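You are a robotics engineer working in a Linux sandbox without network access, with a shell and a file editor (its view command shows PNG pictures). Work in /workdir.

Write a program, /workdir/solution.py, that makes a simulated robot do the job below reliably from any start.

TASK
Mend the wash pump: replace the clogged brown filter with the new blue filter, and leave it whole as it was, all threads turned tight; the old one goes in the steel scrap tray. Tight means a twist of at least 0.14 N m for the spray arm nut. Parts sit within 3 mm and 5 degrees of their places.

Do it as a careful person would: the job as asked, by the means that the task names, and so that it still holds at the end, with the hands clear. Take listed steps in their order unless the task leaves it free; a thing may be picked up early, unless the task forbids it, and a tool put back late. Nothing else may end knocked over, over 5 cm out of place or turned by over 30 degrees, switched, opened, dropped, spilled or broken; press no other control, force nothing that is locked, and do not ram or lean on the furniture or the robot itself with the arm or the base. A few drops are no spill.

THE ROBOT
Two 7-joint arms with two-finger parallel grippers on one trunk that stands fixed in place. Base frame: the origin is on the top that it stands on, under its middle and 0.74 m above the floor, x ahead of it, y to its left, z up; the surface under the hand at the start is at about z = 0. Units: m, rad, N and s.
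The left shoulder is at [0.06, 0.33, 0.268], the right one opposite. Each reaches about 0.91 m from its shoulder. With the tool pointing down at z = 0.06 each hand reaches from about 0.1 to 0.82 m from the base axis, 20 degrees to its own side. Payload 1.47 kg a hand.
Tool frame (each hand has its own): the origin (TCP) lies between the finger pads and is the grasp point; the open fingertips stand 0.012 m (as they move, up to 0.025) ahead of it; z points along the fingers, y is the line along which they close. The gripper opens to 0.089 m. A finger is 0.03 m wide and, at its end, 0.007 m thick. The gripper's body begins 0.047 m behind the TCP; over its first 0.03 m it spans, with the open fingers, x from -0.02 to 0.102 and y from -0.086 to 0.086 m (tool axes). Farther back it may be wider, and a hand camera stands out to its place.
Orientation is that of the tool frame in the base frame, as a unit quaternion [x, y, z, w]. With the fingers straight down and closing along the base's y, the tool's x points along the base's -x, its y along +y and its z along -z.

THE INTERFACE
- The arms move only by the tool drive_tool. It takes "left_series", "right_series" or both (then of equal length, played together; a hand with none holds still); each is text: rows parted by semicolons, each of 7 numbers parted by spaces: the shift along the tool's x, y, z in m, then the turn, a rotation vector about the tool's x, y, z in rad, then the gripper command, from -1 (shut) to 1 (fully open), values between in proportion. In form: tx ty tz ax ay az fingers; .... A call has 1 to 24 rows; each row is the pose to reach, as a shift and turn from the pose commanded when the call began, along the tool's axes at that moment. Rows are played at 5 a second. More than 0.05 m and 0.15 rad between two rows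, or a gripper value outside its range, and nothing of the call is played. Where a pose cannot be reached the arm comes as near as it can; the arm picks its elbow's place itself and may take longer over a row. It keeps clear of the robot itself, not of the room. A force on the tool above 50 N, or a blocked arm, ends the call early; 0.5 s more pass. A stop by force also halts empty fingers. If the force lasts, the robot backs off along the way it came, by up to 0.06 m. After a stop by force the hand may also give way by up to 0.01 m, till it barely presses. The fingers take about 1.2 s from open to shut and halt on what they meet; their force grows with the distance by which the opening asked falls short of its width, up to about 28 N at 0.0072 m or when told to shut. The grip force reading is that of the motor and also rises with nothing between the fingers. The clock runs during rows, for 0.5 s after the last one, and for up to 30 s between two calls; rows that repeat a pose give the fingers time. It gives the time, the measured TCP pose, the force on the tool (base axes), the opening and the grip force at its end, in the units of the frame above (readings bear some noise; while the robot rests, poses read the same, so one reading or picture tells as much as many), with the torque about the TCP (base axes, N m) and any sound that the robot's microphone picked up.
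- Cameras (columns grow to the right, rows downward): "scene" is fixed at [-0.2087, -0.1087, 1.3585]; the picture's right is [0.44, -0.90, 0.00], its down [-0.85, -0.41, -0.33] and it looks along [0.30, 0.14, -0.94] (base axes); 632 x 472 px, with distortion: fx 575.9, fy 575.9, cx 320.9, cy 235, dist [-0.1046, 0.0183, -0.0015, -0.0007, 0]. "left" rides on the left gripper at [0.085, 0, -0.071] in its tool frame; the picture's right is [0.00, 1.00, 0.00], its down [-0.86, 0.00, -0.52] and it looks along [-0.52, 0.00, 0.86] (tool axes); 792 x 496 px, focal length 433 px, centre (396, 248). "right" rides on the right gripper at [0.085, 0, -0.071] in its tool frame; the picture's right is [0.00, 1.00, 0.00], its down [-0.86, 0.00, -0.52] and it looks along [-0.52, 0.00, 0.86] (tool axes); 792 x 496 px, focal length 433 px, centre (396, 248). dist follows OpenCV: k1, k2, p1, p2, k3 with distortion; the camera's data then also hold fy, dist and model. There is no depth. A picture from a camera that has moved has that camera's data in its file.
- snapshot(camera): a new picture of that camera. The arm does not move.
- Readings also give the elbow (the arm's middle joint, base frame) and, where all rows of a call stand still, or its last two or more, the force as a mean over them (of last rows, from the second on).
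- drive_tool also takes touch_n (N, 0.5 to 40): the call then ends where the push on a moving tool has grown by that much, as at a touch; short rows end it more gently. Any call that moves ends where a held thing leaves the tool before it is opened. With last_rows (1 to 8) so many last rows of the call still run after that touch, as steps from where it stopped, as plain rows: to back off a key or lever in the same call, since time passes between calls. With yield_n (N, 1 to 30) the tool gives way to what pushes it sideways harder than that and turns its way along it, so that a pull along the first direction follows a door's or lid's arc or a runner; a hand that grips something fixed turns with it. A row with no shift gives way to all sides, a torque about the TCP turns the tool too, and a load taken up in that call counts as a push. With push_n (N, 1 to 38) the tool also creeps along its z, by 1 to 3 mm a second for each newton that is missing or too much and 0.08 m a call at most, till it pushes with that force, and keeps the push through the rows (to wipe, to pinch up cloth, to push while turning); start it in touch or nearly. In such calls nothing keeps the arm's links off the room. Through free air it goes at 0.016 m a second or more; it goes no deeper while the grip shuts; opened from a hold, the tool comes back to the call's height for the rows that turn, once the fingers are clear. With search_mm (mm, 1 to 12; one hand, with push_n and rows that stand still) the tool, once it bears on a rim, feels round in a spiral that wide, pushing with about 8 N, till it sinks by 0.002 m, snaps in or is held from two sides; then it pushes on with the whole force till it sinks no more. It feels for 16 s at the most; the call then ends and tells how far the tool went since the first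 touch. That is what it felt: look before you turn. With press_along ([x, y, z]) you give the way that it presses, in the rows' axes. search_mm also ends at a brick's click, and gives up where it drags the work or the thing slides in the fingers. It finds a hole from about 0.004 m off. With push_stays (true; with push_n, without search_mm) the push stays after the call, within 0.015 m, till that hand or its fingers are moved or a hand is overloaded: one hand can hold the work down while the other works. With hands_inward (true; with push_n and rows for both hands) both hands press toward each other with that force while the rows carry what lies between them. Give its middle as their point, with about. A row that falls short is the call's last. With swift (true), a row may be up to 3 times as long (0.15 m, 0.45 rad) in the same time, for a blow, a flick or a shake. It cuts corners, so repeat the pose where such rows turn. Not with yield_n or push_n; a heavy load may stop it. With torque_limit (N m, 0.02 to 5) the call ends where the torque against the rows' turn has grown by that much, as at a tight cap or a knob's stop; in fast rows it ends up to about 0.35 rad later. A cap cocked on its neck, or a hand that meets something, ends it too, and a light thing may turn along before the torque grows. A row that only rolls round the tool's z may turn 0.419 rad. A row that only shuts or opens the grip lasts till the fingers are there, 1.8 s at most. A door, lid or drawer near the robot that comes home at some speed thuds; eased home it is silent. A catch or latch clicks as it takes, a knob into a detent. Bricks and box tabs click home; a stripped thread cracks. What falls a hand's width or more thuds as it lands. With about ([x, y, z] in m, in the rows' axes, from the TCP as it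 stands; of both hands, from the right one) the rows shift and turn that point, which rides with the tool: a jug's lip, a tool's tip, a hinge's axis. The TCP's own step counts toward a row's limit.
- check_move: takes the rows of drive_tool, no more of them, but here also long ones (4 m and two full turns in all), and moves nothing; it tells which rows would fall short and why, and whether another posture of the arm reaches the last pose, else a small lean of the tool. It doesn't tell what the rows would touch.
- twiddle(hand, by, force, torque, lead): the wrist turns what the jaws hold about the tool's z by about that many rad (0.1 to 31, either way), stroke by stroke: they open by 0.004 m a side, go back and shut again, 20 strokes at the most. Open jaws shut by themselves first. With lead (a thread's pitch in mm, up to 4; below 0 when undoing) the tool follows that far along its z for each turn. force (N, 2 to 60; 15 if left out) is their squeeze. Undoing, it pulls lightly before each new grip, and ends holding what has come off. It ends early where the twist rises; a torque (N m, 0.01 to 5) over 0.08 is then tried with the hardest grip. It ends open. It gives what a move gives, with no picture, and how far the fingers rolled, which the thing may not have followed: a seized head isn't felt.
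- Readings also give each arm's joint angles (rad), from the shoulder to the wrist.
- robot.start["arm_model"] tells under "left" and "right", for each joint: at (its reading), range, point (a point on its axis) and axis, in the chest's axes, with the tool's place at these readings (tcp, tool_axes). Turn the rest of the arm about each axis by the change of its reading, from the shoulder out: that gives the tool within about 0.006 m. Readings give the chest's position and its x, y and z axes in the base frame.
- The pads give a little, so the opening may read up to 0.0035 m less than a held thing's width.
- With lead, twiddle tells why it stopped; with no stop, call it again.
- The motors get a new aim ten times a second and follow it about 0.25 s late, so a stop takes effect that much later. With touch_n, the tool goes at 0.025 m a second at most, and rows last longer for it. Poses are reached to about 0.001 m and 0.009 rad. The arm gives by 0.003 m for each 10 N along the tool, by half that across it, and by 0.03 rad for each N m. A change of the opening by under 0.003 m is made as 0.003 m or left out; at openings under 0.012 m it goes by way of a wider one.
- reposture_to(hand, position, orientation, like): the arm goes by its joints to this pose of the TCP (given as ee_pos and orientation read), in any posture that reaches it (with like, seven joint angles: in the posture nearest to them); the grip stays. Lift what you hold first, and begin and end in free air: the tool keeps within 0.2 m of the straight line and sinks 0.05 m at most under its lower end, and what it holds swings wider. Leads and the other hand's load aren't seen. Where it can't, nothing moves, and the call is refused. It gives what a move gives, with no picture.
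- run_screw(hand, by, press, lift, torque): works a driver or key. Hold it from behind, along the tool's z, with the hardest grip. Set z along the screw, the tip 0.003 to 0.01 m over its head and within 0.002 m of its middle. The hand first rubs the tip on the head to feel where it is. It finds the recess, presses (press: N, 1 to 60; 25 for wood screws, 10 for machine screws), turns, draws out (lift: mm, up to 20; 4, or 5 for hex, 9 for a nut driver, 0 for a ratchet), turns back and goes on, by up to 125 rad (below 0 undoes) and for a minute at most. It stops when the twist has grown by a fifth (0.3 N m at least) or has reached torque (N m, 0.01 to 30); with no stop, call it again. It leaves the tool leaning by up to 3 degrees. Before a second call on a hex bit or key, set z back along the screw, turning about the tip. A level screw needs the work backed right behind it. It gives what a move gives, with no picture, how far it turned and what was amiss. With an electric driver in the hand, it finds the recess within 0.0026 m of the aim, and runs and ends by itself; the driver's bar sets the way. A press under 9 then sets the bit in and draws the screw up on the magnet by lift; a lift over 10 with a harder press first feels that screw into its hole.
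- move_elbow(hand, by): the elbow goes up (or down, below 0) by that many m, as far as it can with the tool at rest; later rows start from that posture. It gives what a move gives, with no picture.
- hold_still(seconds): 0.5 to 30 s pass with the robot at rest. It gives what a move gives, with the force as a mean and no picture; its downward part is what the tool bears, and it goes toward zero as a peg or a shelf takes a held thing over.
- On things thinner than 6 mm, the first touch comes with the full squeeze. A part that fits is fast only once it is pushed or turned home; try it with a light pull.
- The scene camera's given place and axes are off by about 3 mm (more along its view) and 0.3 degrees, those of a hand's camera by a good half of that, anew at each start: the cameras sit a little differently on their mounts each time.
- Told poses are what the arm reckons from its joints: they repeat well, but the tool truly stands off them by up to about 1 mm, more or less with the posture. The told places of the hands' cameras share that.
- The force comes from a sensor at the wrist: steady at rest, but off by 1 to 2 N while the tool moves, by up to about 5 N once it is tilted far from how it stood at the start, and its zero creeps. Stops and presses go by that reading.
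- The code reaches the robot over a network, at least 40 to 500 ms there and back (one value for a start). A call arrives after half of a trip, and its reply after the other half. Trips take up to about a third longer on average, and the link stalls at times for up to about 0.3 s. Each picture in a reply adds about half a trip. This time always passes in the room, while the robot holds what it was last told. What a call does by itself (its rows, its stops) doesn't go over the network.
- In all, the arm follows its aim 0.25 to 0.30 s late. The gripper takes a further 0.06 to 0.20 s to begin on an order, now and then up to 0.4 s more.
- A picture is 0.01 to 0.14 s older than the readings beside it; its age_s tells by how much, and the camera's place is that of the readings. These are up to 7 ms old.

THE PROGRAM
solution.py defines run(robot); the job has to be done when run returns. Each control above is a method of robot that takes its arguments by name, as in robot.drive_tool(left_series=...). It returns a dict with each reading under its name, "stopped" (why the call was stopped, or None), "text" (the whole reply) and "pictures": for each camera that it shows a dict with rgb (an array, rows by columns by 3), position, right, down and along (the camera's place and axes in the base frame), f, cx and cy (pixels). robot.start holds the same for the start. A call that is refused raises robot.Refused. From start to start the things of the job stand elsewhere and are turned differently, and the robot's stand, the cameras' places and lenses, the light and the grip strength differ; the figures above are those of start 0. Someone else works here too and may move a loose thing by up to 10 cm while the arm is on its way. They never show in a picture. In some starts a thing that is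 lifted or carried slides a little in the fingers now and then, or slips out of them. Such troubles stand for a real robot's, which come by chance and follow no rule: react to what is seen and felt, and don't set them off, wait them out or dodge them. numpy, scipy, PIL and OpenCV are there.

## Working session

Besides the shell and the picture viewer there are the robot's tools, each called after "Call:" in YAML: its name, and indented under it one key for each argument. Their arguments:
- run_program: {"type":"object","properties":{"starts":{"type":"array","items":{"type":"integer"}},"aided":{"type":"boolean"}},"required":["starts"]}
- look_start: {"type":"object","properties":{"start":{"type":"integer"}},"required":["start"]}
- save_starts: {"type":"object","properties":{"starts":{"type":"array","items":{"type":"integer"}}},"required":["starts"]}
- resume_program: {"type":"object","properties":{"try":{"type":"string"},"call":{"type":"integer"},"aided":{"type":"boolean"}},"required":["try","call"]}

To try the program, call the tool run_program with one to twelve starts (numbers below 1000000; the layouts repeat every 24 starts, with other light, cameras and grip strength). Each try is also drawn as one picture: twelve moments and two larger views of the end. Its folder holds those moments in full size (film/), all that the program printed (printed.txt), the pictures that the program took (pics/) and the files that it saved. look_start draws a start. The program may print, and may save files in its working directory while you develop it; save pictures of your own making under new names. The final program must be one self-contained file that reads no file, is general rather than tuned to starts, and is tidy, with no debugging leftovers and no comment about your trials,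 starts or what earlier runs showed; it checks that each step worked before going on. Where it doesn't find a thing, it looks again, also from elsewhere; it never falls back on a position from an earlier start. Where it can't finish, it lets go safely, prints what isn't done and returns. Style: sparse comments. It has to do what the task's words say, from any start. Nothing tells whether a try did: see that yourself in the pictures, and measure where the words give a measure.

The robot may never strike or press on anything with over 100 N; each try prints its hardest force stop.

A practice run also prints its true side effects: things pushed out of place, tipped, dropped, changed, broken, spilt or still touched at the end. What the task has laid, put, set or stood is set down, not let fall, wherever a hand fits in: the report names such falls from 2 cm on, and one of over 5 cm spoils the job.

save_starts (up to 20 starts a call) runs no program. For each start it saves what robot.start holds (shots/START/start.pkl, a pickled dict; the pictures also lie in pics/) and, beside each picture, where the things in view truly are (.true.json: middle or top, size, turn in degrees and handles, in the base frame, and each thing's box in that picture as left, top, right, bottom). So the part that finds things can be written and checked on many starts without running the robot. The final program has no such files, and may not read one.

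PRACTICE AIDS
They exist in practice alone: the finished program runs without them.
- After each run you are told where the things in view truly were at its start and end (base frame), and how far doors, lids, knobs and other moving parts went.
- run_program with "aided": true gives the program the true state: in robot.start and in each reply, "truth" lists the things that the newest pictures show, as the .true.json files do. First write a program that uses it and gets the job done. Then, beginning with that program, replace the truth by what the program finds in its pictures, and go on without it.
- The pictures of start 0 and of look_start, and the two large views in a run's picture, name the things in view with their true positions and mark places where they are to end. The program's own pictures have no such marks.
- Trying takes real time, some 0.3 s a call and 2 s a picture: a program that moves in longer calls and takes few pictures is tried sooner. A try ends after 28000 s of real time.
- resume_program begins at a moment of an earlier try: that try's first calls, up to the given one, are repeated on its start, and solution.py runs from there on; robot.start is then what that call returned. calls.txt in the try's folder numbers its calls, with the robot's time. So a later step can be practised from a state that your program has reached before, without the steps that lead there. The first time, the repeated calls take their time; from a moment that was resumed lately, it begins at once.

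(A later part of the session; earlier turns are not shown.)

```bash
cd /workdir/dev && cat m3_plan.py m4_see.py
```

```text
def cylinder(radius, z0, z1):
    return np.vstack([ring(radius, z0, 16), ring(radius, z1, 16)])


def box(xs, ys, zs):
    return np.array([(x, y, z) for x in xs for y in ys for z in zs], float)


FILTER_SOLIDS = [cylinder(0.065, 0, 0.005), cylinder(0.020, 0, 0.030)]
SOLIDS = {
    NUT: [cylinder(0.019, 0, 0.020)],
    ARM: [cylinder(0.021, 0, 0.022), box((-0.12, 0.12), (-0.012, 0.012), (0.004, 0.018))],
    OLD: FILTER_SOLIDS,
    NEW: FILTER_SOLIDS,
    TOPPLED: [box((-0.021, 0.021), (-0.011, 0.011), (0, 0.042)), box((-0.12, 0.12), (-0.008, 0.008), (0.008, 0.034))],
    PUMP: [box((-0.097, 0.097), (-0.08, 0.08), (0, 0.045)), cylinder(0.007, 0, STUD_TOP)],
    TRAY: [],
    LEAFLET: [np.array([(x, y, z) for x in (-LEAFLET_HALF, LEAFLET_HALF)
                        for y, z in ((-LEAFLET_FOOT, 0), (LEAFLET_RIDGE, LEAFLET_TOP), (LEAFLET_FOOT, 0))])],
}


def finger_solids(opening):
    half = opening / 2
    reach = 0.024 - 0.012 * (opening / FULL_OPENING) ** 2
    return [np.vstack([box((-0.015, 0.015), (side * half, side * (half + 0.007)), [reach]),
                       box((-0.016, 0.016), (side * half, side * (half + 0.016)), [-0.045])]) for side in (-1, 1)]


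def gripper_outline(opening):
    """Points on the gripper's lower and outer faces, in the tool frame."""
    half = opening / 2
    profile = [(half + 0.007, 0.023), (half, 0.023), (half + 0.013, 0.0), (half + 0.022, -0.02),
               (half + 0.042, -0.047), (half + 0.042, -0.08)]
    fingers = [(x, side * y, z) for y, z in profile for side in (-1, 1) for x in (-0.016, 0.016)]
    camera = [(x, y, z) for x, z in ((0.03, -0.047), (0.065, -0.047), (0.102, -0.047), (0.112, -0.085))
              for y in (-0.022, 0.022)]
    return np.vstack([fingers, camera, ring(0.05, -0.08, 8), ring(0.07, -0.2, 8)])


def part_outline(name):
    if name in BARS:
        return np.array([(x, y, 0.0) for x in np.linspace(-0.12, 0.12, 11) for y in (-0.012, 0.012)])
    radius = PARTS[name].radius
    return np.vstack([ring(radius, 0, 16 if radius > 0.03 else 6), ring(radius / 2, 0, 7), np.zeros((1, 3))])


class Terrain:
    """The things on the table and the robot's own feet, as heights that the hand has to stay above."""
    WALL = 9.0

    def __init__(self, things, shoulders, skip=()):
        self.things = {name: pose for name, pose in things.items() if name not in skip}
        self.shoulders = shoulders

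    def height(self, points, margin):
        x, y = points[..., 0], points[..., 1]
        top = np.zeros(x.shape)

        def raise_to(inside, z):
            np.maximum(top, np.where(inside, z, 0.0), out=top)

        for shoulder in self.shoulders:
            radius = np.hypot(x - shoulder[0], y - shoulder[1])
            raise_to(radius < 0.064 + margin, 0.03)
            raise_to(radius < 0.048 + margin, self.WALL)
        raise_to((x < 0.08 + margin) & (abs(y) < 0.045 + margin), 0.16)
        raise_to((x < 0.035 + margin) & (abs(y) < 0.035 + margin), self.WALL)
        for name, pose in self.things.items():
            cos, sin = np.cos(pose.yaw), np.sin(pose.yaw)
            u = (x - pose.p[0]) * cos + (y - pose.p[1]) * sin
            v = (y - pose.p[1]) * cos - (x - pose.p[0]) * sin
            radius = np.hypot(u, v) - margin
            if name == PUMP:
                raise_to((abs(u) < 0.098 + margin) & (abs(v) < 0.082 + margin), DECK)
                raise_to((u < 0.146 + margin) & (u > -0.128 - margin) & (abs(v) < 0.04 + margin), DECK)
                raise_to(radius < 0.012, STUD_TOP)
            elif name == TRAY:
                extent = np.maximum(abs(u), abs(v))
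                raise_to(extent < TRAY_HALF, TRAY_FLOOR)
                raise_to(abs(extent - TRAY_HALF + 0.004) < 0.004 + margin, TRAY_RIM)
            elif name == LEAFLET:
                slack = margin + 0.01
                front = (v + LEAFLET_FOOT + slack) / (LEAFLET_FOOT + LEAFLET_RIDGE)
                back = (LEAFLET_FOOT + slack - v) / (LEAFLET_FOOT - LEAFLET_RIDGE)
                slope = np.minimum(np.minimum(front, back), 1.0)
                raise_to((abs(u) < LEAFLET_HALF + slack) & (slope > 0), LEAFLET_TOP * slope + 0.01)
            else:
                for solid in SOLIDS[name]:
                    long, wide = solid[:, :2].max(axis=0) + margin
                    inside = (abs(u) < long) & (abs(v) < wide) & (radius < np.hypot(*solid[0, :2]))
                    raise_to(inside, pose.apply(solid)[:, 2].max())
        return top

    def headroom(self, points, margin):
        """By how much the lowest of the points clears what is under it."""
        return (points[..., 2] - self.height(points, margin)).min(axis=-1)


def arch(along, floor):
    """The lowest line without dips that stays on or above floor."""
    hull = []
    for point in zip(along, floor):
        while len(hull) > 1 and ((hull[-1][0] - hull[-2][0]) * (point[1] - hull[-2][1])
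                                 >= (hull[-1][1] - hull[-2][1]) * (point[0] - hull[-2][0])):
            hull.pop()
        hull.append(point)
    return np.interp(along, *np.transpose(hull))


def plan_routes(hand, start, goal, outline, terrain, margin=0.012, clearance=0.015):
    """Paths round the hand's shoulder that clear the terrain, the lowest and shortest first."""
    (r0, a0, roll0, lean0), (r1, a1, roll1, lean1) = hand.polar(start), hand.polar(goal)
    length = np.hypot(r1 - r0, (a1 - a0) * (r0 + r1) / 2) + 0.1 * abs(a1 + roll1 - a0 - roll0)
    along = np.linspace(0, 1, int(length / 0.012) + 3)
    routes = []
    for bow in (0.0, -0.03, 0.03, -0.06, 0.07) if length > 0.1 else (0.0,):
        for early in (1.0, 0.5, 2.0) if abs(roll1 - roll0) > 0.5 else (1.0,):
            poses = []
            for t in along:
                radius, azimuth = r0 + (r1 - r0) * t + bow * np.sin(np.pi * t), a0 + (a1 - a0) * t
                s = t ** early if early >= 1 else 1 - (1 - t) ** (1 / early)
                p = hand.shoulder * [1, 1, 0] + radius * np.array([np.cos(azimuth), np.sin(azimuth), 0])
                pose = Pose.tool(p, azimuth + roll0 + (roll1 - roll0) * s)
                poses.append(Pose(p, pose.R @ turn(lean0 + (lean1 - lean0) * t)))
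            floor = clearance - terrain.headroom(np.array([pose.apply(outline) for pose in poses]), margin)
            if floor[1:-1].max() > 0.42:
                continue
            floor[0], floor[-1] = max(start.p[2], floor[1]), max(goal.p[2], floor[-2])
            heights = arch(along, floor)
            while heights.max() < 0.42 and not all(hand.reaches(pose.at_height(z), np.pi)
                                                   for pose, z in zip(poses[1:-1], heights[1:-1])):
                heights = heights + 0.02
            if heights.max() < 0.43:
                path = [pose.at_height(z) for pose, z in zip(poses, heights)]
                routes.append((heights.max() + heights.mean() + 0.2 * abs(bow) + 0.002 * (early != 1), path))
    return [thin_out(path) + [goal] for _, path in sorted(routes, key=lambda route: route[0])]


def thin_out(path):
    kept = [path[0]]
    for pose, following in zip(path[1:], path[2:]):
        if (np.linalg.norm(following.p - kept[-1].p) > 0.029
                or np.linalg.norm(rotvec(kept[-1].R.T @ following.R)) > 0.125):
            kept.append(pose)
    return kept + [path[-1]]


BRIGHT = np.array([1, 1, 1]) / 3
BLUE = np.array([-0.6, 0, 0.6])
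NOT_GREEN = np.array([1.0, -2.0, 1.0])
WHITE, DARK = 0.6 * NOT_GREEN + BRIGHT, 0.6 * NOT_GREEN - BRIGHT


@dataclass(frozen=True)
class Edge:
    """A line on a thing, across which a mix of the log colours rises from outside to inside."""
    points: np.ndarray
    normals: np.ndarray
    colour: np.ndarray
    drop: float = 0.0   # on the side that faces the camera, the outline lies this much lower

    def seen_from(self, eye):
        facing = np.einsum("ij,ij->i", eye - self.points, self.normals) > 0
        return self.points - np.outer(facing, self.drop * UP)


def circle(radius, z, count, colour, drop=0.0, centres=((0, 0),), arcs=((0, 2 * np.pi),)):
    normals = np.vstack([ring(1, 0, count, *arc) for arc in arcs])
    points = np.vstack([radius * normals + [x, y, z] for x, y in centres])
    return Edge(points, np.tile(normals, (len(centres), 1)), colour, drop)


def lines(segments, count, colour, drop=0.0):
    """Straight edges, each with the inside on its left as seen from above."""
    t = (np.arange(count)[:, None] + 0.5) / count
    ends = np.array(segments, float)
    normals = [unit(np.cross(b - a, UP)) for a, b in ends]
    return Edge(np.vstack([a + t * (b - a) for a, b in ends]), np.repeat(normals, count, axis=0), colour, drop)


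def both_ways(*segments):
    return [*segments, *(np.multiply(segment, [-1, -1, 1]) for segment in segments)]


def rectangle(x, y, z, corner):
    return both_ways([(x, corner - y, z), (x, y - corner, z)], [(x - corner, y, z), (corner - x, y, z)])


def leaflet_edges():
    w, foot, ridge, top = LEAFLET_HALF, -LEAFLET_FOOT, LEAFLET_RIDGE, LEAFLET_TOP
    edges = [lines([[(-w, foot, 0), (w, foot, 0)]], 60, NOT_GREEN)]
    for z in (0.02, 0.06, 0.10):
        y = foot + (ridge - foot) * z / top
        step = 0.02 * np.array([0, (ridge - foot) / top, 1])
        sides = [[[w, y, z] - step, [w, y, z] + step], [[-w, y, z] + step, [-w, y, z] - step]]
        edges.append(lines(sides, 10, NOT_GREEN + 0.5 * BRIGHT))
    return edges


SCREWS = [(x, y) for x in (-0.086, 0.086) for y in (-0.068, 0.068)]
EDGES = {
    NUT: [circle(0.0183, 0.0175, 32, DARK, 0.0175), circle(0.0172, 0.02, 20, BRIGHT)],
    ARM: [lines(both_ways([(0.022, -0.0129, 0.014), (0.113, -0.0099, 0.014)],
                          [(0.113, 0.0099, 0.014), (0.022, 0.0129, 0.014)]), 10, WHITE),
          circle(0.0212, 0.0207, 8, WHITE, arcs=((1.0, 2.14), (-2.14, -1.0))),
          circle(0.0117, 0.021, 24, -BRIGHT)],
    OLD: [circle(0.0659, 0.005, 56, -1.5 * BLUE, 0.004), circle(0.0604, 0.0045, 24, BLUE - 0.5 * BRIGHT)],
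    NEW: [circle(0.0656, 0.0047, 48, 0.15 * BRIGHT + BLUE, 0.005), circle(0.0604, 0.0037, 32, -BLUE),
          circle(0.0198, 0.029, 24, BLUE, 0.0265)],
    TOPPLED: [lines(both_ways([(0.024, -0.0075, 0.032), (0.11, -0.0075, 0.0295)],
                              [(0.11, 0.0075, 0.0295), (0.024, 0.0075, 0.032)]), 10, WHITE, 0.022),
              lines(both_ways([(-0.008, -0.011, 0.041), (0.008, -0.011, 0.041)]), 5, WHITE, 0.04),
              lines(both_ways([(0.12, -0.003, 0.025), (0.12, 0.003, 0.025)]), 4, WHITE, 0.008)],
    PUMP: [lines(rectangle(0.0988, 0.0813, 0.047, 0.012), 10, NOT_GREEN - 0.4 * BRIGHT),
           circle(0.0038, 0.051, 10, BRIGHT, centres=SCREWS), circle(0.069, 0.0503, 32, -BRIGHT)],
    TRAY: [lines(rectangle(TRAY_HALF, TRAY_HALF, TRAY_RIM, 0.012), 16, NOT_GREEN)],
    LEAFLET: leaflet_edges(),
}


def nudged(pose, step):
    return Pose(pose.p + step[:3], turn(step[3:]) @ pose.R)


class View:
    """A picture of a hand's camera. The solids (convex point sets) are what rides with that hand."""

    def __init__(self, picture, solids=(), mount=np.zeros(6)):
        self.image = np.log(cv2.GaussianBlur(picture["rgb"].astype(np.float32), (0, 0), 0.8) + 25)
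        axes = Rotation.from_matrix(np.column_stack([picture[k] for k in ("right", "down", "along")]))
        self.told = Pose(np.array(picture["position"], float), axes.as_matrix())
        self.f, self.centre = picture["f"], np.array([picture["cx"], picture["cy"]])
        self.solids = list(solids)
        self.set_mount(mount)

    def set_mount(self, mount):
        self.camera = self.told @ Pose(mount[:3], turn(mount[3:]))

    def project(self, points):
        q = (points - self.camera.p) @ self.camera.R
        return self.f * q[..., :2] / np.maximum(q[..., 2:], 0.005) + self.centre

    def clear(self, solids, z):
        """The pixels in which none of the solids hides what lies at height z."""
        mask = np.zeros(self.image.shape[:2], np.float32)
        mask[4:-4, 4:-4] = 1
        for points in (*solids, *self.solids):
            if points[:, 2].max() > z + 0.002:
                above = np.c_[points[:, :2], np.maximum(points[:, 2], z)]
                cv2.fillConvexPoly(mask, cv2.convexHull(self.project(above).astype(np.int32)), 0)
        return cv2.erode(mask, np.ones((5, 5), np.uint8))

    @staticmethod
    def sample(image, pixels, border=cv2.BORDER_CONSTANT):
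        return cv2.remap(image, pixels.astype(np.float32), None, cv2.INTER_LINEAR, borderMode=border)

    def colours(self, points, solids):
        """The log colours at level points, and which of the points are in sight."""
        pixels = self.project(points).reshape(len(points), -1, 2)
        return self.sample(self.image, pixels), self.sample(self.clear(solids, points[..., 2].max()), pixels) > 0.99

    def slopes(self, edge, z, grid, cell, solids):
        """Squashed colour gradients on a level grid, and where that grid is seen."""
        distance = max(self.camera.p[2] - z, 0.05)
        feature = cv2.GaussianBlur(self.image @ edge.colour.astype(np.float32), (0, 0), 0.35 * cell * self.f / distance)
        field, seen = np.zeros(grid.shape[:2] + (2,), np.float32), np.zeros(grid.shape[:2], np.float32)
        for level, side in ((z, 1), (z - edge.drop, -1)) if edge.drop else ((z, 0),):
            pixels = self.project(grid + level * UP)
            clear = self.sample(self.clear(solids, level), pixels) > 0.99
            slope = np.dstack(np.gradient(self.sample(feature, pixels, cv2.BORDER_REPLICATE)))
            valid = clear & (side * np.einsum("ijk,ijk->ij", slope, (self.camera.p - grid)[..., :2]) >= 0)
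            field += slope * (valid / (np.linalg.norm(slope, axis=2) + 0.06))[..., None]
            seen = np.maximum(seen, clear)
        return field, seen

    def match(self, edges, pose, solids, reach):
        """For the visible edge points: their place on the thing, the pixel found, the normal and the strength."""
        found, eye = [], pose.inverse().apply(self.camera.p)
        for edge in edges:
            local = edge.seen_from(eye)
            points = pose.apply(local)
            pixels = self.project(points)
            tangent = self.project(pose.apply(local + 1e-4 * np.cross(UP, edge.normals))) - pixels
            tangent /= np.linalg.norm(tangent, axis=1, keepdims=True) + 1e-12
            normal = np.c_[-tangent[:, 1], tangent[:, 0]]
            span = int(np.clip(reach * self.f / np.linalg.norm(eye), 2, 30)) + 1
            steps = np.arange(-span - 1, span + 2)
            line = pixels[:, None] + steps[:, None] * normal[:, None]
            strips = [self.sample(self.image, line + k * tangent[:, None]) for k in (-1.5, 0, 1.5)]
            profile = np.mean(strips, axis=0) @ edge.colour
            rise = profile[:, :-2] - profile[:, 2:]
            peak = (rise[:, 1:-1] >= rise[:, :-2]) & (rise[:, 1:-1] > rise[:, 2:])
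            worth = np.tanh(rise[:, 1:-1] / 0.3) * peak * (1 - 0.5 * (steps[2:-2] / span) ** 2)
            best = worth.argmax(axis=1) + 1
            a, b, c = (rise[np.arange(len(best)), best + k] for k in (-1, 0, 1))
            offset = steps[best + 1] + np.clip(0.5 * (a - c) / np.minimum(a - 2 * b + c, -1e-9), -0.5, 0.5)
            strength = np.clip((b - 0.03) / 0.09, 0, 1) * (worth.max(axis=1) > 0)
            seen = self.sample(self.clear(solids, points[:, 2].max()), pixels[:, None])[:, 0] > 0.99
            found.append(np.c_[local, pixels + offset[:, None] * normal, normal, strength][seen])
        return np.vstack(found)

    def misfit(self, found, pose):
        return np.einsum("ij,ij->i", self.project(pose.apply(found[:, :3])) - found[:, 3:5], found[:, 5:7])


def solve(misfit, weights, x, spread, scale):
    """Robust least squares for x, which is expected within spread of zero. Gives x and its uncertainty."""
    for _ in range(5):
        r = misfit(x)
        jacobian = np.column_stack([(misfit(x + 1e-6 * e) - r) / 1e-6 for e in np.eye(len(x))])
        weighted = jacobian.T * (weights / (1 + (r / scale) ** 2) ** 2)
        normal = weighted @ jacobian + np.diag(spread ** -2.0)
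        x = x - np.linalg.solve(normal, weighted @ r + x / spread ** 2)
    return x, np.sqrt(np.diag(np.linalg.inv(normal)))


@dataclass(frozen=True)
class Sighting:
    name: str
    pose: Pose
    support: float   # the share of the visible outline that shows an edge where it should
    seen: float      # visible outline, in whole outlines
    doubt: float     # uncertainty of the place, m

    @property
    def merit(self):
        return self.support * min(self.seen, 1.5)


def freedom(name, level=0.02, rise=1e-5, tilt=1e-5):
    return np.array([level, level, rise, tilt, tilt, 1e-5 if name in ROUND else 0.2])


def fit(name, pose, views, solids, reach=0.005, slack=0.0008, **limits):
    """Moves a thing's outline from pose onto the edges in the views."""
    edges, step, spread = EDGES[name], np.zeros(6), freedom(name, **limits)
    pixel = np.mean([np.linalg.norm(view.camera.p - pose.p) / view.f for view in views])
    for width in (reach, reach, reach / 2 + slack, 3 * slack, 2 * slack):
        found = [view.match(edges, nudged(pose, step), solids, width) for view in views]
        weights = np.concatenate([f[:, 7] for f in found])

        def misfit(x):
            moved = nudged(pose, x)
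            return np.concatenate([view.misfit(f, moved) for view, f in zip(views, found)])

        scale = max((width if width > 2 * slack else slack) / pixel, 1.5)
        step, doubt = solve(misfit, weights, step, spread, scale)
    support = weights @ (abs(misfit(step)) < 1.4 * scale) / (len(weights) + 4)
    seen = len(weights) / sum(len(edge.points) for edge in edges)
    return Sighting(name, nudged(pose, step), support, seen, np.hypot(*doubt[:2]))


def calibrate(things, names, views, solids_without):
    """How the hand's camera truly sits on its mount, from views of the same things with the wrist turned."""
    spread = np.r_[[0.002] * 3, [0.004] * 3, np.ravel([freedom(name) for name in names])]
    x = np.zeros(len(spread))

    def posed(x):
        for view in views:
            view.set_mount(x[:6])
        return {name: nudged(things[name], step) for name, step in zip(names, x[6:].reshape(-1, 6))}

    def misfit(x):
        poses = posed(x)
        return np.concatenate([view.misfit(f, poses[name]) for name, view, f in found])

    for reach, scale in ((0.006, 12), (0.003, 4), (0.0015, 1.5)):
        found = [(name, view, view.match(EDGES[name], pose, solids_without(name), reach))
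                 for name, pose in posed(x).items() for view in views]
        x, _ = solve(misfit, np.concatenate([f[:, 7] for *_, f in found]) / 16, x, spread, scale)
    return x[:6]


SEARCH = {NUT: (0.002, 1), ARM: (0.003, 45), OLD: (0.002, 1), NEW: (0.002, 1), TOPPLED: (0.003, 45),
          PUMP: (0.003, 45), TRAY: (0.004, 30), LEAFLET: (0.008, 90)}


def candidates(name, z, views, solids, low, high, count=8):
    """The likeliest level poses of a thing with its underside at z, between two corners."""
    cell, headings = SEARCH[name]
    half = int(max(np.linalg.norm(edge.points[:, :2], axis=1).max() for edge in EDGES[name]) / cell) + 2
    xs, ys = (np.arange(a - half * cell, b + half * cell, cell) for a, b in zip(low, high))
    grid = np.dstack([*np.meshgrid(xs, ys, indexing="ij"), np.zeros((len(xs), len(ys)))])
    maps = []
    for edge in EDGES[name]:
        fields, seens = zip(*(view.slopes(edge, z + edge.points[:, 2].mean(), grid, cell, solids) for view in views))
        share = 1 / np.maximum(sum(seens), 1)
        maps.append((*np.moveaxis(sum(fields) * share[..., None], 2, 0), sum(seens) * share))
    best, best_yaw = -1.0, 0.0
    whole = sum(len(edge.points) for edge in EDGES[name])
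    for yaw in np.arange(headings) / headings * {LEAFLET: 2, TRAY: 0.5}.get(name, 1) * np.pi:
        spin, sums = turn(yaw * UP), np.zeros((3, len(xs) - 2 * half, len(ys) - 2 * half), np.float32)
        for edge, layers in zip(EDGES[name], maps):
            cells = np.rint(edge.points @ spin.T / cell).astype(int) + half
            for (i, j, _), (nx, ny, _) in zip(cells, edge.normals @ spin.T):
                window = np.s_[i:i + sums.shape[1], j:j + sums.shape[2]]
                for total, layer, factor in zip(sums, layers, (-nx, -ny, 1)):
                    total += np.float32(factor) * layer[window]
        score = (sums[0] + sums[1]) / (sums[2] + 0.5 * whole)
        best_yaw = np.where(score > best, yaw, best_yaw)
        best = np.maximum(best, score)
    peaks = np.argwhere(best >= cv2.dilate(best, np.ones((7, 7), np.uint8)))
    peaks = peaks[np.argsort(-best[tuple(peaks.T)])[:count]]
    return [Pose.flat(xs[i + half], ys[j + half], z, best_yaw[i, j]) for i, j in peaks]
```

```bash
cd /workdir/dev && cat m5_scene.py
```

```text
def lies(name):
    return BARS if name in BARS else (name,)


def loose(name):
    """How freely a part that has fallen may rise and tip in a fit."""
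    return dict(rise=0.02, tilt=1e-5 if name == NUT else 0.2)


def leanings(name):
    """The tilts from which a fallen part is fitted."""
    if name in (OLD, NEW):
        vectors = [np.zeros(3), *ring(0.35, 0, 6), *ring(0.75, 0, 8)]
    else:
        vectors = [[0, pitch, 0] for pitch in ((0, -0.25, 0.25, -0.5, 0.5) if name in BARS else (0,))]
    return [Pose(np.zeros(3), turn(vector)) for vector in vectors]


class Scene:
    """Where the things are, as far as the working hand's camera has shown."""
    SUPPORT = {NUT: 0.4, ARM: 0.5, TOPPLED: 0.5, OLD: 0.33, NEW: 0.45, PUMP: 0.42, TRAY: 0.42, LEAFLET: 0.35}
    LOW, HIGH = np.array([-0.1, -0.45]), np.array([0.75, 0.85])
    CELL = 0.01

    def __init__(self, robot, hand, shoulders):
        self.robot, self.hand, self.shoulders = robot, hand, shoulders
        self.things = {}
        self.held, self.in_hand = None, None
        self.arm_upright = True
        self.mount = np.zeros(6)
        axes = (np.arange(low, high, self.CELL) for low, high in zip(self.LOW, self.HIGH))
        self.cells = np.stack(np.meshgrid(*axes, [0.0], indexing="ij"), axis=-1)[:, :, 0]
        self.bare = np.zeros(self.cells.shape[:2], bool)

    def lie(self, name):
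        """The name that a thing goes by as it lies now."""
        return next(lie for lie in lies(name) if lie in self.things)

    def terrain(self, *skip):
        return Terrain(self.things, self.shoulders, (self.held, *skip))

    def solids(self, *skip):
        feet = [solid + shoulder * [1, 1, 0] for shoulder in self.shoulders
                for solid in (cylinder(0.05, 0, 0.28), cylinder(0.064, 0, 0.015))]
        mast = box((-0.04, 0.08), (-0.045, 0.045), (0, 0.16))
        return [*feet, mast, *(pose.apply(solid) for name, pose in self.things.items()
                               if name not in (self.held, *skip) for solid in SOLIDS[name])]

    def on_post(self, name):
        return name in PARTS and name in self.things and apart(self.things[name], self.things[PUMP]) < 0.008

    def in_tray(self, name):
        place = (self.things[TRAY].inverse() @ self.things[name]).p
        return abs(place[:2]).max() < TRAY_HALF - PARTS[name].radius and place[2] < 0.012

    def update(self, name, pose):
        if name in self.things and name in (*BARS, PUMP, TRAY):
            period = np.pi / 2 if name == TRAY else np.pi
            pose = pose.spun(period * np.round(wrap(self.things[name].yaw - pose.yaw) / period))
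        if name == PUMP and PUMP in self.things:
            change = pose @ self.things[PUMP].inverse()
            self.things.update({part: change @ self.things[part] for part in PARTS if self.on_post(part)})
        for lie in lies(name):
            self.things.pop(lie, None)
        self.things[name] = pose

    def look(self):
        tool, side = self.hand.pose, self.hand.side
        picture = self.robot.snapshot(camera=side)["pictures"][side]
        view = View(picture, [tool.apply(solid) for solid in finger_solids(self.hand.width)], self.mount)
        if self.held:
            self.measure_grip(view)
            view.solids += [(tool @ self.in_hand).apply(solid) for solid in SOLIDS[self.held]]
        return view

    def measure_grip(self, view):
        """Follows a part that slides or tips in the fingers. Of the dark nut only the height shows."""
        tool = self.hand.pose
        limits = dict(level=1e-5, rise=0.005) if self.held == NUT else dict(level=0.003, rise=0.005, tilt=0.05)
        best = max((fit(self.held, (tool @ self.in_hand).shifted(-slide * UP), [view], [], 0.003, **limits)
                    for slide in (0, 0.005, 0.010, 0.015)), key=lambda sighting: sighting.support)
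        if best.support > 0.8 * self.SUPPORT[self.held]:
            self.in_hand = tool.inverse() @ best.pose

    def believes(self, sighting, views):
        name = sighting.name
        if sighting.support < self.SUPPORT[name] or sighting.seen < 0.18 or sighting.doubt > 0.002:
            return False
        if name not in (OLD, NEW):
            return True
        rim = sighting.pose.apply(ring(0.0625, 0.005, 48))
        tints = np.concatenate([colours[seen] @ BLUE for colours, seen in
                                (view.colours(rim, self.solids(OLD, NEW)) for view in views)])
        return np.mean(tints * (1 if name == NEW else -1) > 0.08) > 0.5 if len(tints) else False

    def confirm(self, name, views, keep=True, reach=0.005, **limits):
        """Whether the thing shows about where it is thought to be; if so, its pose is refined."""
        sighting = fit(name, self.things[name], views, self.solids(name), reach, **limits)
        believed = self.believes(sighting, views)
        if believed and keep:
            self.update(name, sighting.pose)
        return believed

    def shows_nozzles(self, views):
        """Whether the spray arm's blades show the dark dots of their upper side."""
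        xs, ys = np.arange(0.028, 0.078, 0.0005), np.arange(-0.006, 0.0061, 0.0005)
        blades = np.stack(np.meshgrid(np.r_[-xs[::-1], xs], ys, [0.018], indexing="ij"), axis=-1)[:, :, 0]
        patch, dips = np.ones((15, 15), np.uint8), []
        for view in views:
            colours, seen = view.colours(self.things[ARM].apply(blades), self.solids(ARM))
            dip = cv2.morphologyEx(colours @ BRIGHT, cv2.MORPH_BLACKHAT, patch)
            dips.extend(dip[cv2.erode(seen.astype(np.uint8), patch) > 0])
        return np.count_nonzero(np.greater(dips, 0.2)) > 0.012 * len(dips)

    def bounds(self, near, reach):
        return (self.LOW, self.HIGH) if near is None else (near.p[:2] - reach, near.p[:2] + reach)

    def guess_on_post(self, name, views):
        axis = self.things[PUMP].p[:2]
        return candidates(name, PARTS[name].seat, views, self.solids(*lies(name)), axis, axis + 0.001, 1)[0]

    def possible(self, name, pose):
        """Whether a thing can rest like this, without being inside something else."""
        if name == TOPPLED and abs(pose.R[2, 1]) > 0.3:
            return False
        if name == NUT and apart(pose, self.things[PUMP]) < 0.032:
            return pose.p[2] > PARTS[NUT].seat - 0.006
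        return pose.p[2] > max(self.terrain(name, *PARTS).height(pose.p, -0.015) - 0.03, -0.006)

    def plausible(self, sightings, views):
        """The sightings that are clear and possible, the best first."""
        clear = [s for s in sightings
                 if s.seen > 0.55 and s.support > 1.3 * self.SUPPORT[s.name] and self.possible(s.name, s.pose)]
        return (s for s in sorted(clear, key=lambda s: -s.merit) if self.believes(s, views))

    def search(self, name, views, near=None):
        """Looks for a thing that stands level on the table."""
        solids = self.solids(name, *(part for part in PARTS if name == PUMP and self.on_post(part)))
        sightings = [fit(name, guess, views, solids, 0.01, 0.0015 if name in PARTS else 0.003)
                     for guess in candidates(name, 0.0, views, solids, *self.bounds(near, 0.16))]
        best = next(self.plausible(sightings, views), None)
        if best:
            self.update(name, best.pose)
        return bool(best)

    def suspects(self, name, views, near, reach):
        """Places where a part may be that was moved or has fallen, be it level, leaning or on its side."""
        solids, sightings, distinct = self.solids(*lies(name)), [], []
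        for lie in lies(name):
            guesses = [guess for z in (0.0, 0.025, 0.05, 0.075)
                       for guess in candidates(lie, z, views, solids, *self.bounds(near, reach), 3)]
            if PARTS[lie].seat:
                guesses.append(self.guess_on_post(lie, views))
            sightings += [fit(lie, guess @ leaning, views, solids, 0.012, 0.0015, **loose(lie))
                          for guess in guesses for leaning in leanings(lie)]
        for sighting in self.plausible(sightings, views):
            if all(apart(sighting.pose, other.pose) > 0.03 for other in distinct):
                distinct.append(sighting)
        return distinct[:3]

    def verify(self, name, views, near):
        """Measures a part that was lost in views from close by; whether it is there."""
        for suspect in self.suspects(name, views, near, 0.03):
            name = suspect.name
            sighting = fit(name, suspect.pose, views, self.solids(*lies(name)), **loose(name))
            if sighting.support > 1.3 * self.SUPPORT[name]:
                pose = sighting.pose.levelled() if sighting.pose.tilt < 0.07 else sighting.pose
                self.update(name, pose.at_height(0.0) if pose.p[2] < 0.004 else pose)
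                if name in BARS:
                    self.arm_upright = name == ARM and self.shows_nozzles(views)
                return True
        return False

    def calibrate(self, views):
        self.mount = calibrate(self.things, [PUMP, NUT], views, self.solids)
        for view in views:
            view.set_mount(self.mount)

    def mark_bare(self, views):
        """Notes where the green table top itself has been seen."""
        for view in views:
            colours, seen = view.colours(self.cells, self.solids())
            self.bare |= seen & (colours @ NOT_GREEN < -0.12)

    def bare_share(self, points):
        index = np.rint((points[..., :2] - self.LOW) / self.CELL).astype(int)
        index = np.clip(index, 0, np.array(self.bare.shape) - 1)
        return self.bare[index[..., 0], index[..., 1]].mean(axis=-1)
```

```bash
cd /workdir/dev && cat m6_job.py
```

```text
@dataclass(frozen=True)
class Grasp:
    tool: Pose       # in the part's frame
    width: float
    opening: float
    by_hub: bool
    upright: bool


class Job:
    STROKE = 2.1     # the wrist turns this far to either side of the radius
    TIGHT = 0.24     # N m, well over what is asked and under what turns the pump on the table

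    def __init__(self, robot):
        self.robot = robot
        reading = dict(robot.start)
        self.hand, self.helper = Hand(robot, "left", reading), Hand(robot, "right", reading)
        self.scene = Scene(robot, self.hand, [self.hand.shoulder, self.helper.shoulder])
        self.things = self.scene.things
        self.arm_yaw = 0.0
        self.gripped_width = 0.0

    # Moving about

    def azimuth(self, pose):
        return self.hand.polar(pose)[1]

    def out_at(self, azimuth, radius, z, roll=0.0, lean=0.0):
        offset = [radius * np.cos(azimuth), radius * np.sin(azimuth), z]
        return Pose.tool(self.hand.shoulder * [1, 1, 0] + offset, azimuth + roll, lean)

    def over(self, pose, z, roll=0.0):
        return Pose.tool(pose.at_height(z).p, self.azimuth(pose) + roll)

    def check_hold(self):
        name = self.scene.held
        if name and self.hand.width < self.gripped_width - 0.005:
            self.things[name] = self.hand.pose @ self.scene.in_hand
            self.scene.held = None
            self.hand.rest(1.0)
            raise Trouble(f"the {name} slipped out of the fingers")

    def move(self, waypoints, within=0.0006, hand=None):
        hand = hand or self.hand
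        stopped = hand.follow(waypoints)
        if not stopped:
            hand.settle(waypoints[-1], within)
        if hand is self.hand:
            self.check_hold()
        if stopped:
            raise Trouble(f"the {hand.side} hand was stopped on its way: {stopped}")

    def feel_to(self, goal, force):
        touched = self.hand.feel_to(goal, force)
        self.check_hold()
        return touched

    def travel(self, goal, hand=None):
        hand = hand or self.hand
        outline = gripper_outline(max(hand.width, hand.opening))
        if hand is self.hand and self.scene.held:
            outline = np.vstack([outline, self.scene.in_hand.apply(part_outline(self.scene.held))])
        routes = plan_routes(hand, hand.pose, goal, outline, self.scene.terrain())
        route = next((route for route in routes[:5] if hand.can_follow(route)), None)
        if route is None:
            raise Trouble(f"there is no clear way for the {hand.side} hand")
        self.move(route, 0.002, hand)

    def rise_to(self, z):
        if self.hand.pose.p[2] < z:
            self.move([self.hand.pose.at_height(z)], within=0.01)

    def unwind(self):
        """Brings the elbow back on top if it has swung far round."""
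        if abs(self.hand.read("joint angles")[2]) > 1.2:
            azimuth = self.azimuth(self.hand.pose)
            goal = self.out_at(azimuth, 0.46, 0.37)
            self.travel(goal)
            self.hand.reposture(goal, like=[-azimuth, 0, 0, 1.7, 0, 1.4, 0])

    # Finding things

    def views_from(self, poses):
        views = []
        for pose in poses:
            try:
                self.travel(pose)
            except Trouble:
                continue
            views.append(self.scene.look())
        if not views:
            raise Trouble("the hand can't get to a place to look from")
        return views

    def sweep(self, wide):
        stops = (((-1.0, 0.5), (-0.6, 0.54), (-0.1, 0.5), (0.5, 0.46), (1.3, 0.36)) if wide
                 else ((1.0, 0.32), (0.3, 0.38), (-0.45, 0.38), (-1.1, 0.46)))
        return self.views_from([self.out_at(azimuth, radius, 0.36, lean=-0.35) for azimuth, radius in stops])

    def examine(self, name, near):
        radius, azimuth, *_ = self.hand.polar(near)
        views = self.views_from([self.out_at(azimuth, np.clip(radius, 0.21, 0.62), max(near.p[2], 0.01) + 0.2, roll)
                                 for roll in (1.6, 0, -1.6)])
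        return self.scene.verify(name, views, near)

    def locate(self, name, views, near=None):
        scene = self.scene
        if name not in PARTS:
            return scene.search(name, views, near)
        if scene.on_post(name) and not scene.confirm(PUMP, views, keep=False):
            scene.search(PUMP, views, near)
        return any(self.examine(name, suspect.pose) for suspect in scene.suspects(name, views, near, 0.18))

    def find_again(self, name):
        """Looks for a thing that isn't where it was: first round its last place, then over the whole table."""
        last = self.things[self.scene.lie(name)]
        radius, azimuth, *_ = self.hand.polar(last)
        self.rise_to(0.2)
        if not self.scene.held:
            self.hand.opening = FULL_OPENING
        views = self.views_from([self.out_at(azimuth + side * 0.06 / radius, np.clip(radius + 0.02, 0.26, 0.55), 0.33,
                                             side * 0.5, lean=-0.25) for side in (-1, 1)])
        if self.locate(name, views, last):
            return
        for wide in (False, True):
            views += self.sweep(wide)
            if self.locate(name, views):
                return
        raise Trouble(f"the {name} is nowhere to be seen")

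    def survey(self):
        self.helper.follow([self.helper.pose.at_height(0.38), Pose.tool([0.36, -0.2, 0.38], 2.2),
                            Pose.tool([0.34, -0.39, 0.33], 1.1)])
        self.rise_to(0.36)
        views, missing = [], [LEAFLET, PUMP, TRAY, NEW]
        for wide in (False, True):
            if missing:
                views += self.sweep(wide)
                missing = [name for name in missing if not self.scene.search(name, views)]
        if set(missing) - {LEAFLET}:
            raise Trouble(f"not found: {', '.join(missing)}")
        self.study_pump()
        for view in views:
            view.set_mount(self.scene.mount)
        self.scene.mark_bare(views)

    def study_pump(self):
        """Measures the pump from several sides, and with it how the camera sits on the hand."""
        scene = self.scene
        for name in (OLD, ARM, NUT):
            self.things[name] = self.things[PUMP].at_height(PARTS[name].seat)
        for _ in range(3):
            views = self.views_from([self.over(self.things[PUMP], z, roll)
                                     for z, roll in ((0.26, 0), (0.2, 1.9), (0.2, 0), (0.2, -1.9))])
            scene.calibrate(views)
            if all(scene.confirm(PUMP, [view], keep=False) for view in views) and scene.confirm(PUMP, views):
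                break
            self.find_again(PUMP)
        else:
            raise Trouble("the pump can't be measured")
        scene.update(ARM, fit(ARM, scene.guess_on_post(ARM, views), views, scene.solids(ARM), level=1e-5).pose)
        self.arm_yaw = self.things[ARM].yaw - self.things[PUMP].yaw

    # Taking a part

    def plan_grasp(self, name):
        """By the hub, upright and along the radius, or as near to that as the surroundings allow."""
        part, pose = PARTS[name], self.things[name]
        radial = wrap(self.azimuth(pose) - pose.yaw)
        headings = (sorted((0.0, np.pi), key=lambda heading: abs(wrap(heading - radial))) if name in BARS
                    else [radial + roll for roll in (0, 0.5, -0.5, 1, -1, 1.5, -1.5, 2, -2)])
        offsets = (0, 0.05, -0.05, 0.08, -0.08, 0.105, -0.105) if name in BARS else (0,)
        leans = (0, 0.1, -0.1, 0.2, -0.2, 0.3, -0.3, 0.4, -0.4, 0.5, -0.5)
        terrain = self.scene.terrain(name, *((PUMP, *PARTS) if self.scene.on_post(name) else ()))
        plays = ((0.016, 0.005), (0.008, 0.001))
        for (play, margin), offset, lean, heading in product(plays, offsets, leans, headings):
            width = part.blade if offset else part.width
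            grasp = Pose.tool([offset, 0, part.grip + 0.012 * abs(lean)], heading, lean)
            tool = pose @ grasp
            if self.hand.reaches(tool) and terrain.headroom(tool.apply(gripper_outline(width + play)), margin) > 0:
                return Grasp(grasp, width, width + play, by_hub=not offset, upright=not lean)
        raise Trouble(f"the {name} lies where the hand can't take it")

    def still_there(self, name, keep=True):
        """Looks at a part on the way to it, and searches for it if it has gone."""
        scene = self.scene
        views = [scene.look()]
        if scene.on_post(name):
            if name == NUT:
                name = PUMP
            elif keep:
                scene.confirm(PUMP, views)
        if scene.confirm(name, views, keep, level=0.02 if keep else 0.001):
            return True
        self.find_again(name)
        return False

    def approach(self, name, grasp):
        """Brings the open fingers round the part, looking on the way; False if it has been moved meanwhile."""
        self.hand.opening = FULL_OPENING
        self.travel(self.things[name] @ grasp.tool.shifted(0.09 * UP))
        if not self.still_there(name):
            return False
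        self.hand.opening = grasp.opening
        self.move([self.things[name] @ grasp.tool.shifted(0.045 * UP)])
        if not self.still_there(name):
            return False
        tool = self.things[name] @ grasp.tool
        self.hand.settle(self.things[name] @ grasp.tool.shifted(0.045 * UP))
        if self.feel_to(tool, 4) and self.hand.error(tool)[0] > 0.004:
            self.find_again(name)
            return False
        return self.still_there(name, keep=False)

    def grip(self, name, width):
        opening = self.hand.opening
        self.hand.set_opening(0)
        self.gripped_width = self.hand.width
        if abs(self.gripped_width - width) > 0.004:
            self.hand.set_opening(opening)
            raise Trouble(f"the fingers didn't close on the {name}")

    def hold(self, name):
        """Notes that the part now rides with the hand, in the middle between the fingers."""
        in_hand = self.hand.pose.inverse() @ self.things[name]
        self.scene.held, self.scene.in_hand = name, in_hand.shifted([0, -in_hand.p[1], 0])

    def take(self, name):
        """Grips a part as it lies and lifts it; gives the grasp."""
        scene, hand = self.scene, self.hand
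        self.unwind()
        for _ in range(4):
            name = scene.lie(name)
            grasp = self.plan_grasp(name)
            if self.approach(name, grasp):
                break
        else:
            raise Trouble(f"the {name} can't be got at")
        self.grip(name, grasp.width)
        on_post = scene.on_post(name)
        if name == NUT and on_post:
            self.unscrew()
        self.hold(name)
        rise = STUD_TOP + 0.015 - self.things[name].p[2] if on_post else 0.03
        if self.feel_to(hand.pose.shifted(rise * UP), 9):
            self.let_go()
            raise Trouble(f"the {name} doesn't come free")
        if name == NUT and on_post:
            hand.raise_elbow()
        scene.look()
        return grasp

    def fetch(self, name):
        """Takes a part by its hub and right way up. One that lies awkwardly is laid on a free place first."""
        for _ in range(5):
            grasp = self.take(name)
            if grasp.by_hub and (name != ARM or self.scene.arm_upright):
                return
            if grasp.by_hub and grasp.upright:
                self.turn_over()
            self.lay_down()
            self.find_again(name)
        raise Trouble(f"the {name} can't be gripped properly")

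    # Turning the spray arm over

    def meeting_place(self):
        """Where the spray arm's middle can be held out to the helper, and the helper's pose at its tip."""
        terrain, outline = self.scene.terrain(), gripper_outline(0.05)
        for z in np.arange(0.28, 0.42, 0.02):
            place = self.out_at(-0.1, 0.26, z)
            middle = Pose.flat(*place.p, self.helper.polar(place)[1])
            tip = middle @ Pose.tool([-0.11, 0, 0], 0, lean=-np.pi / 2)
            points = [tip.backed(back).spun(roll).apply(outline) for roll in (-1.6, 0, 1.6) for back in (0, 0.1)]
            if terrain.headroom(np.vstack([*points, middle.apply(part_outline(ARM)) - 0.03 * UP]), 0.02) > 0.02:
                return middle, tip
        raise Trouble("there is no room to turn the spray arm over")

    def turn_over(self):
        """The helper takes the held spray arm by a tip, rolls it until its nozzles are up and gives it back."""
        scene, helper = self.scene, self.helper
        if scene.in_hand.R[0, 0] < 0:
            scene.in_hand = scene.in_hand.spun(np.pi)
        middle, tip = self.meeting_place()
        place = middle.shifted(-PARTS[scene.held].height / 2 * UP)
        self.travel(self.tool_at(place))
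        scene.look()
        self.move([self.tool_at(place)], within=0.001)
        across = 0.0 if scene.held == TOPPLED else -np.pi / 2
        with self.helper_out():
            self.travel(tip.backed(0.06), helper)
            self.move([tip.backed(0.06).spun(across), tip.spun(across)], 0.001, helper)
            helper.set_opening(0)
            self.check_hold()
            if abs(helper.width - PARTS[TOPPLED].blade) > 0.005:
                raise Trouble("the right hand didn't get hold of the spray arm")
            self.let_go()
            self.roll_upright(middle, tip)
            self.take_back()

    @contextmanager
    def helper_out(self):
        """Points the helper ahead for a while. It tips in its shoulder's plane, or else its wrist would flip."""
        helper = self.helper
        rest, foot = helper.pose, helper.shoulder * [1, 1, 0]
        down, ahead = Pose.tool(foot + [0.45, 0, 0.38], 0), Pose.tool(foot + [0.6, 0, 0.38], 0, lean=-np.pi / 2)
        helper.opening = 0.05
        helper.follow([down])
        helper.raise_elbow()
        helper.follow([ahead])
        try:
            yield
        finally:
            helper.set_opening(0.05)
            clear = helper.pose.backed(0.06)
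            helper.follow([clear, Pose.tool(clear.p, np.arctan2(clear.R[1, 2], clear.R[0, 2]), lean=-np.pi / 2)])
            self.travel(ahead, helper)
            helper.raise_elbow()
            helper.follow([down, rest])

    def roll_upright(self, middle, tip):
        scene = self.scene
        for way in ([tip.spun(-np.pi / 2)], [tip, tip.spun(np.pi / 2)]):
            self.move(way, 0.001, self.helper)
            scene.update(ARM, middle.shifted(-PARTS[ARM].height / 2 * UP))
            views = [scene.look()]
            if not scene.confirm(ARM, views, reach=0.01, rise=0.006, tilt=0.06):
                raise Trouble("the spray arm isn't seen in the right hand")
            scene.arm_upright = scene.shows_nozzles(views)
            if scene.arm_upright:
                return

    def take_back(self):
        part = PARTS[ARM]
        tool = self.things[ARM] @ Pose.tool(part.grip * UP, 0)
        self.hand.opening = part.width + 0.024
        self.move([tool.shifted(0.045 * UP)], within=0.001)
        self.feel_to(tool, 4)
        self.grip(ARM, part.width)
        self.hold(ARM)

    # Setting a part down

    def parking_place(self, name):
        """A free, well seen place on the table near the pump, with room for the hand."""
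        tool = self.scene.in_hand.inverse()
        footprint = part_outline(name)
        outline = np.vstack([tool.apply(gripper_outline(PARTS[name].width + 0.025)), footprint])
        outline[:, 2] = np.maximum(outline[:, 2], 0.002)
        cells = self.scene.cells[self.scene.bare]
        offset = cells[:, :2] - self.hand.shoulder[:2]
        radius, azimuth = np.hypot(*offset.T), np.arctan2(offset[:, 1], offset[:, 0])
        distance = np.linalg.norm(cells - self.things[PUMP].p, axis=1)
        terrain, places = self.scene.terrain(), []
        for yaw in np.arange(24) * np.pi / 12:
            spin, roll = Pose.flat(0, 0, 0, yaw), abs(wrap(yaw + tool.yaw - azimuth))
            usable = (radius > 0.24) & (radius < 0.55) & (roll < 1.9) & (offset[:, 0] > 0.05)
            usable &= np.hypot(*(offset + spin.apply(tool.p)[:2]).T) > 0.22
            points = cells[usable][:, None] + spin.apply(outline)
            crowding = sum(terrain.headroom(points, margin) < 0 for margin in (0.03, 0.045))
            unseen = 1 - self.scene.bare_share(points[:, -len(footprint):])
            cost = (distance + 0.08 * roll + 1.5 * np.maximum(0.3 - radius, 0))[usable] + 0.06 * crowding + 2 * unseen
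            cost[(terrain.headroom(points, 0.018) < 0) | (unseen > 0.3)] = np.inf
            if np.isfinite(cost).any():
                places.append((cost.min(), spin.shifted(cells[usable][cost.argmin()])))
        if not places:
            raise Trouble(f"there is no free place for the {name}")
        return min(places, key=lambda place: place[0])[1]

    def place_on(self, name, base):
        """Where the held part is to rest in the tray or on the pump, turned so that the hand gets there."""
        pose = self.things[base].at_height(TRAY_FLOOR if base == TRAY else PARTS[name].seat)
        tool = self.scene.in_hand.inverse()
        radial = self.azimuth(pose) - (pose @ tool).yaw
        yaws = self.arm_yaw + np.array([0, np.pi]) if name == ARM else radial + np.array([0, 0.8, -0.8, 1.6, -1.6])
        place = next((pose.spun(yaw) for yaw in yaws if self.hand.reaches(pose.spun(yaw) @ tool)), None)
        if place is None or (name == NUT and tool.tilt < np.pi - 0.05):
            raise Trouble(f"the {name} has to be gripped anew")
        return place

    def tool_at(self, place):
        return place @ self.scene.in_hand.inverse()

    def height_of_held(self):
        return (self.hand.pose @ self.scene.in_hand).p[2]

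    def lower(self, place):
        """Lowers the held part until it bears; gives how far that is above its place."""
        self.feel_to(self.hand.pose.at_height(self.tool_at(place).p[2] - 0.005), 4)
        return self.height_of_held() - place.p[2]

    def release(self):
        if not self.hand.opening:
            self.hand.set_opening(self.hand.width + 0.018)

    def let_go(self):
        self.things[self.scene.held] = (self.hand.pose @ self.scene.in_hand).levelled()
        self.scene.held = None
        self.release()
        self.move([self.hand.pose.shifted(0.08 * UP)], within=0.005)

    def lay_down(self):
        name = self.scene.held
        place = self.parking_place(name)
        self.travel(self.tool_at(place).shifted(0.025 * UP))
        self.scene.look()
        self.move([self.tool_at(place).shifted(0.025 * UP)], within=0.002)
        if self.lower(place) > 0.008 and self.lower(place) > 0.008:
            self.scene.bare &= np.linalg.norm(self.scene.cells - place.p, axis=2) > 0.05
            raise Trouble(f"something is in the way under the {name}")
        self.let_go()
        self.things[name] = self.things[name].at_height(0.0)

    def park(self, name):
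        self.lay_down()
        if not self.scene.confirm(name, [self.scene.look()]):
            self.find_again(name)

    def bring_over(self, name, base, z):
        """Holds the part at height z right over its place on the base, and gives that place."""
        for _ in range(4):
            self.travel(self.tool_at(self.place_on(name, base).at_height(z)))
            if self.scene.confirm(base, [self.scene.look()]):
                place = self.place_on(name, base)
                self.move([self.tool_at(place.at_height(z))], within=0.0004)
                return place
            self.find_again(base)
        raise Trouble(f"the {base} can't be made out")

    def scrap(self, name):
        place = self.bring_over(name, TRAY, TRAY_RIM + 0.02)
        if self.lower(place) > 0.008 and self.lower(place) > 0.008:
            raise Trouble(f"the {name} doesn't go down into the tray")
        self.let_go()
        if not self.scene.confirm(name, [self.scene.look()], rise=0.003):
            self.find_again(name)
        if not self.scene.in_tray(name):
            raise Trouble(f"the {name} isn't in the tray")

    def thread_on(self, name, depth, tolerance):
        """Lowers the held part over the post until its underside is at the given height."""
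        place = self.bring_over(name, PUMP, STUD_TOP + 0.014).at_height(depth)
        for attempt in range(4):
            if self.lower(place) < tolerance:
                return
            self.scene.look()
            if self.height_of_held() - depth < tolerance:
                return
            if attempt % 2:
                self.hand.feel_for_hole()
                self.check_hold()
        self.feel_to(self.tool_at(place.at_height(STUD_TOP + 0.014)), 9)
        raise Trouble(f"the {name} doesn't go over the post")

    def seat(self, name):
        self.thread_on(name, PARTS[name].seat, 0.003)
        self.let_go()
        if not self.is_seated(name, [self.scene.look()], rise=0.004):
            raise Trouble(f"the {name} doesn't sit right")

    def is_seated(self, name, views, **limits):
        if not (self.scene.confirm(PUMP, views) and self.scene.confirm(name, views, **limits)):
            return False
        place = self.things[PUMP].inverse() @ self.things[name]
        askew = abs(wrap(2 * (place.yaw - self.arm_yaw))) / 2 if name == ARM else 0.0
        return np.hypot(*place.p[:2]) < 0.0028 and abs(place.p[2] - PARTS[name].seat) < 0.003 and askew < 0.06

    # The nut

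    def regrip(self, roll):
        """Opens, turns the wrist back, centres it on the stud and grips the nut again."""
        hand = self.hand
        hand.set_opening(0.052)
        hand.roll(hand.polar(hand.pose)[2] - roll)
        self.scene.confirm(PUMP, [self.scene.look()])
        hand.settle(self.over(self.things[PUMP], self.things[NUT].p[2] + PARTS[NUT].grip, roll))
        self.grip(NUT, PARTS[NUT].width)

    def turn_nut(self, angle, **options):
        """Turns the gripped nut, inwards if the angle is positive, and follows its thread."""
        before = self.hand.polar(self.hand.pose)[2]
        stopped = self.hand.roll(angle, angle / (2 * np.pi) * PITCH, **options)
        turned = before - self.hand.polar(self.hand.pose)[2]
        height = self.things[NUT].p[2] - turned / (2 * np.pi) * PITCH
        self.things[NUT] = self.things[NUT].at_height(np.clip(height, PARTS[NUT].seat, STUD_TOP))
        return stopped

    def unscrew(self):
        hand = self.hand
        for _ in range(20):
            self.turn_nut(hand.polar(hand.pose)[2] - self.STROKE)
            if not hand.feel_to(hand.pose.shifted(0.004 * UP), 4, 0.002):
                self.things[NUT] = self.things[PUMP].at_height(hand.pose.p[2] - PARTS[NUT].grip)
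                return
            self.regrip(-self.STROKE)
        raise Trouble("the nut doesn't come off")

    def draw_tight(self):
        """Turns on in small steps; whether the twist rose to that of a tight nut."""
        twists = [0.0]
        for _ in range(12):
            self.hand.roll(0.04)
            twists.append(self.hand.read("wrist_torque")[2])
            if np.mean(twists[-2:]) > self.TIGHT:
                return True
        return False

    def screw_on(self, name):
        hand, seat = self.hand, PARTS[name].seat
        self.thread_on(name, STUD_TOP - 0.003, 0.002)
        self.things[name], self.scene.held = self.things[PUMP].at_height(STUD_TOP - 0.003), None
        for _ in range(20):
            if self.turn_nut(hand.polar(hand.pose)[2] + self.STROKE, torque_limit=0.15) and self.draw_tight():
                break
            self.regrip(self.STROKE)
        else:
            raise Trouble("the nut doesn't get tight")
        hand.set_opening(0.06)
        self.move([hand.pose.shifted(0.08 * UP)], within=0.005)
        if self.things[name].p[2] > seat + 0.002:
            raise Trouble("the nut went tight before it was down")

    # The job

    def transfer(self, name, deliver, attempts=7):
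        for attempt in range(attempts):
            try:
                if attempt:
                    if self.scene.held:
                        self.lay_down()
                    self.release()
                    self.find_again(name)
                self.fetch(name)
                return deliver(name)
            except Trouble as trouble:
                if attempt == attempts - 1:
                    raise
                print(f"Trying again: {trouble}.")

    def inspect(self):
        scene = self.scene
        views = self.views_from([self.over(self.things[TRAY], 0.2)])
        if not (scene.confirm(OLD, views, rise=0.003) and scene.in_tray(OLD)):
            self.find_again(TRAY)
            self.find_again(OLD)
            if not scene.in_tray(OLD):
                self.transfer(OLD, self.scrap)
        views = self.views_from([self.over(self.things[PUMP], 0.23, roll) for roll in (-0.6, 0.6)])
        self.things[NEW] = self.things[PUMP].at_height(PARTS[NEW].seat)
        if not self.is_seated(NEW, views):
            raise Trouble("the blue filter isn't seen in its place")
        arm = fit(ARM, self.things[ARM], views, scene.solids(ARM), level=1e-5)
        if abs(wrap(2 * (arm.pose.yaw - self.things[PUMP].yaw - self.arm_yaw))) / 2 > np.radians(5):
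            raise Trouble("the spray arm has turned")

    def withdraw(self):
        """Sets down what is held and takes the open hand up."""
        hand = self.hand
        with suppress(Trouble, self.robot.Refused):
            if self.scene.held:
                self.lay_down()
        with suppress(Trouble, self.robot.Refused):
            if self.scene.held:
                hand.feel_to(hand.pose.at_height(0.02), 4)
            self.release()
            hand.follow([hand.pose.at_height(max(hand.pose.p[2], 0.3))])

    def steps(self):
        return [
            ("find the pump, the tray and the blue filter", self.survey),
            ("take the nut off", lambda: self.transfer(NUT, self.park)),
            ("take the spray arm off", lambda: self.transfer(ARM, self.park)),
            ("put the brown filter in the tray", lambda: self.transfer(OLD, self.scrap)),
            ("fit the blue filter", lambda: self.transfer(NEW, self.seat)),
            ("refit the spray arm", lambda: self.transfer(ARM, self.seat)),
            ("screw the nut tight", lambda: self.transfer(NUT, self.screw_on)),
            ("check the result", self.inspect),
        ]


def run(robot):
    job = Job(robot)
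    steps = job.steps()
    try:
        while steps:
            steps[0][1]()
            steps.pop(0)
        print("The pump has its new filter, the nut is tight and the old filter is in the tray.")
    except (Trouble, robot.Refused) as trouble:
        print(f"Stopped: {trouble}. Not done: {'; '.join(title for title, _ in steps)}.")
    job.withdraw()
```

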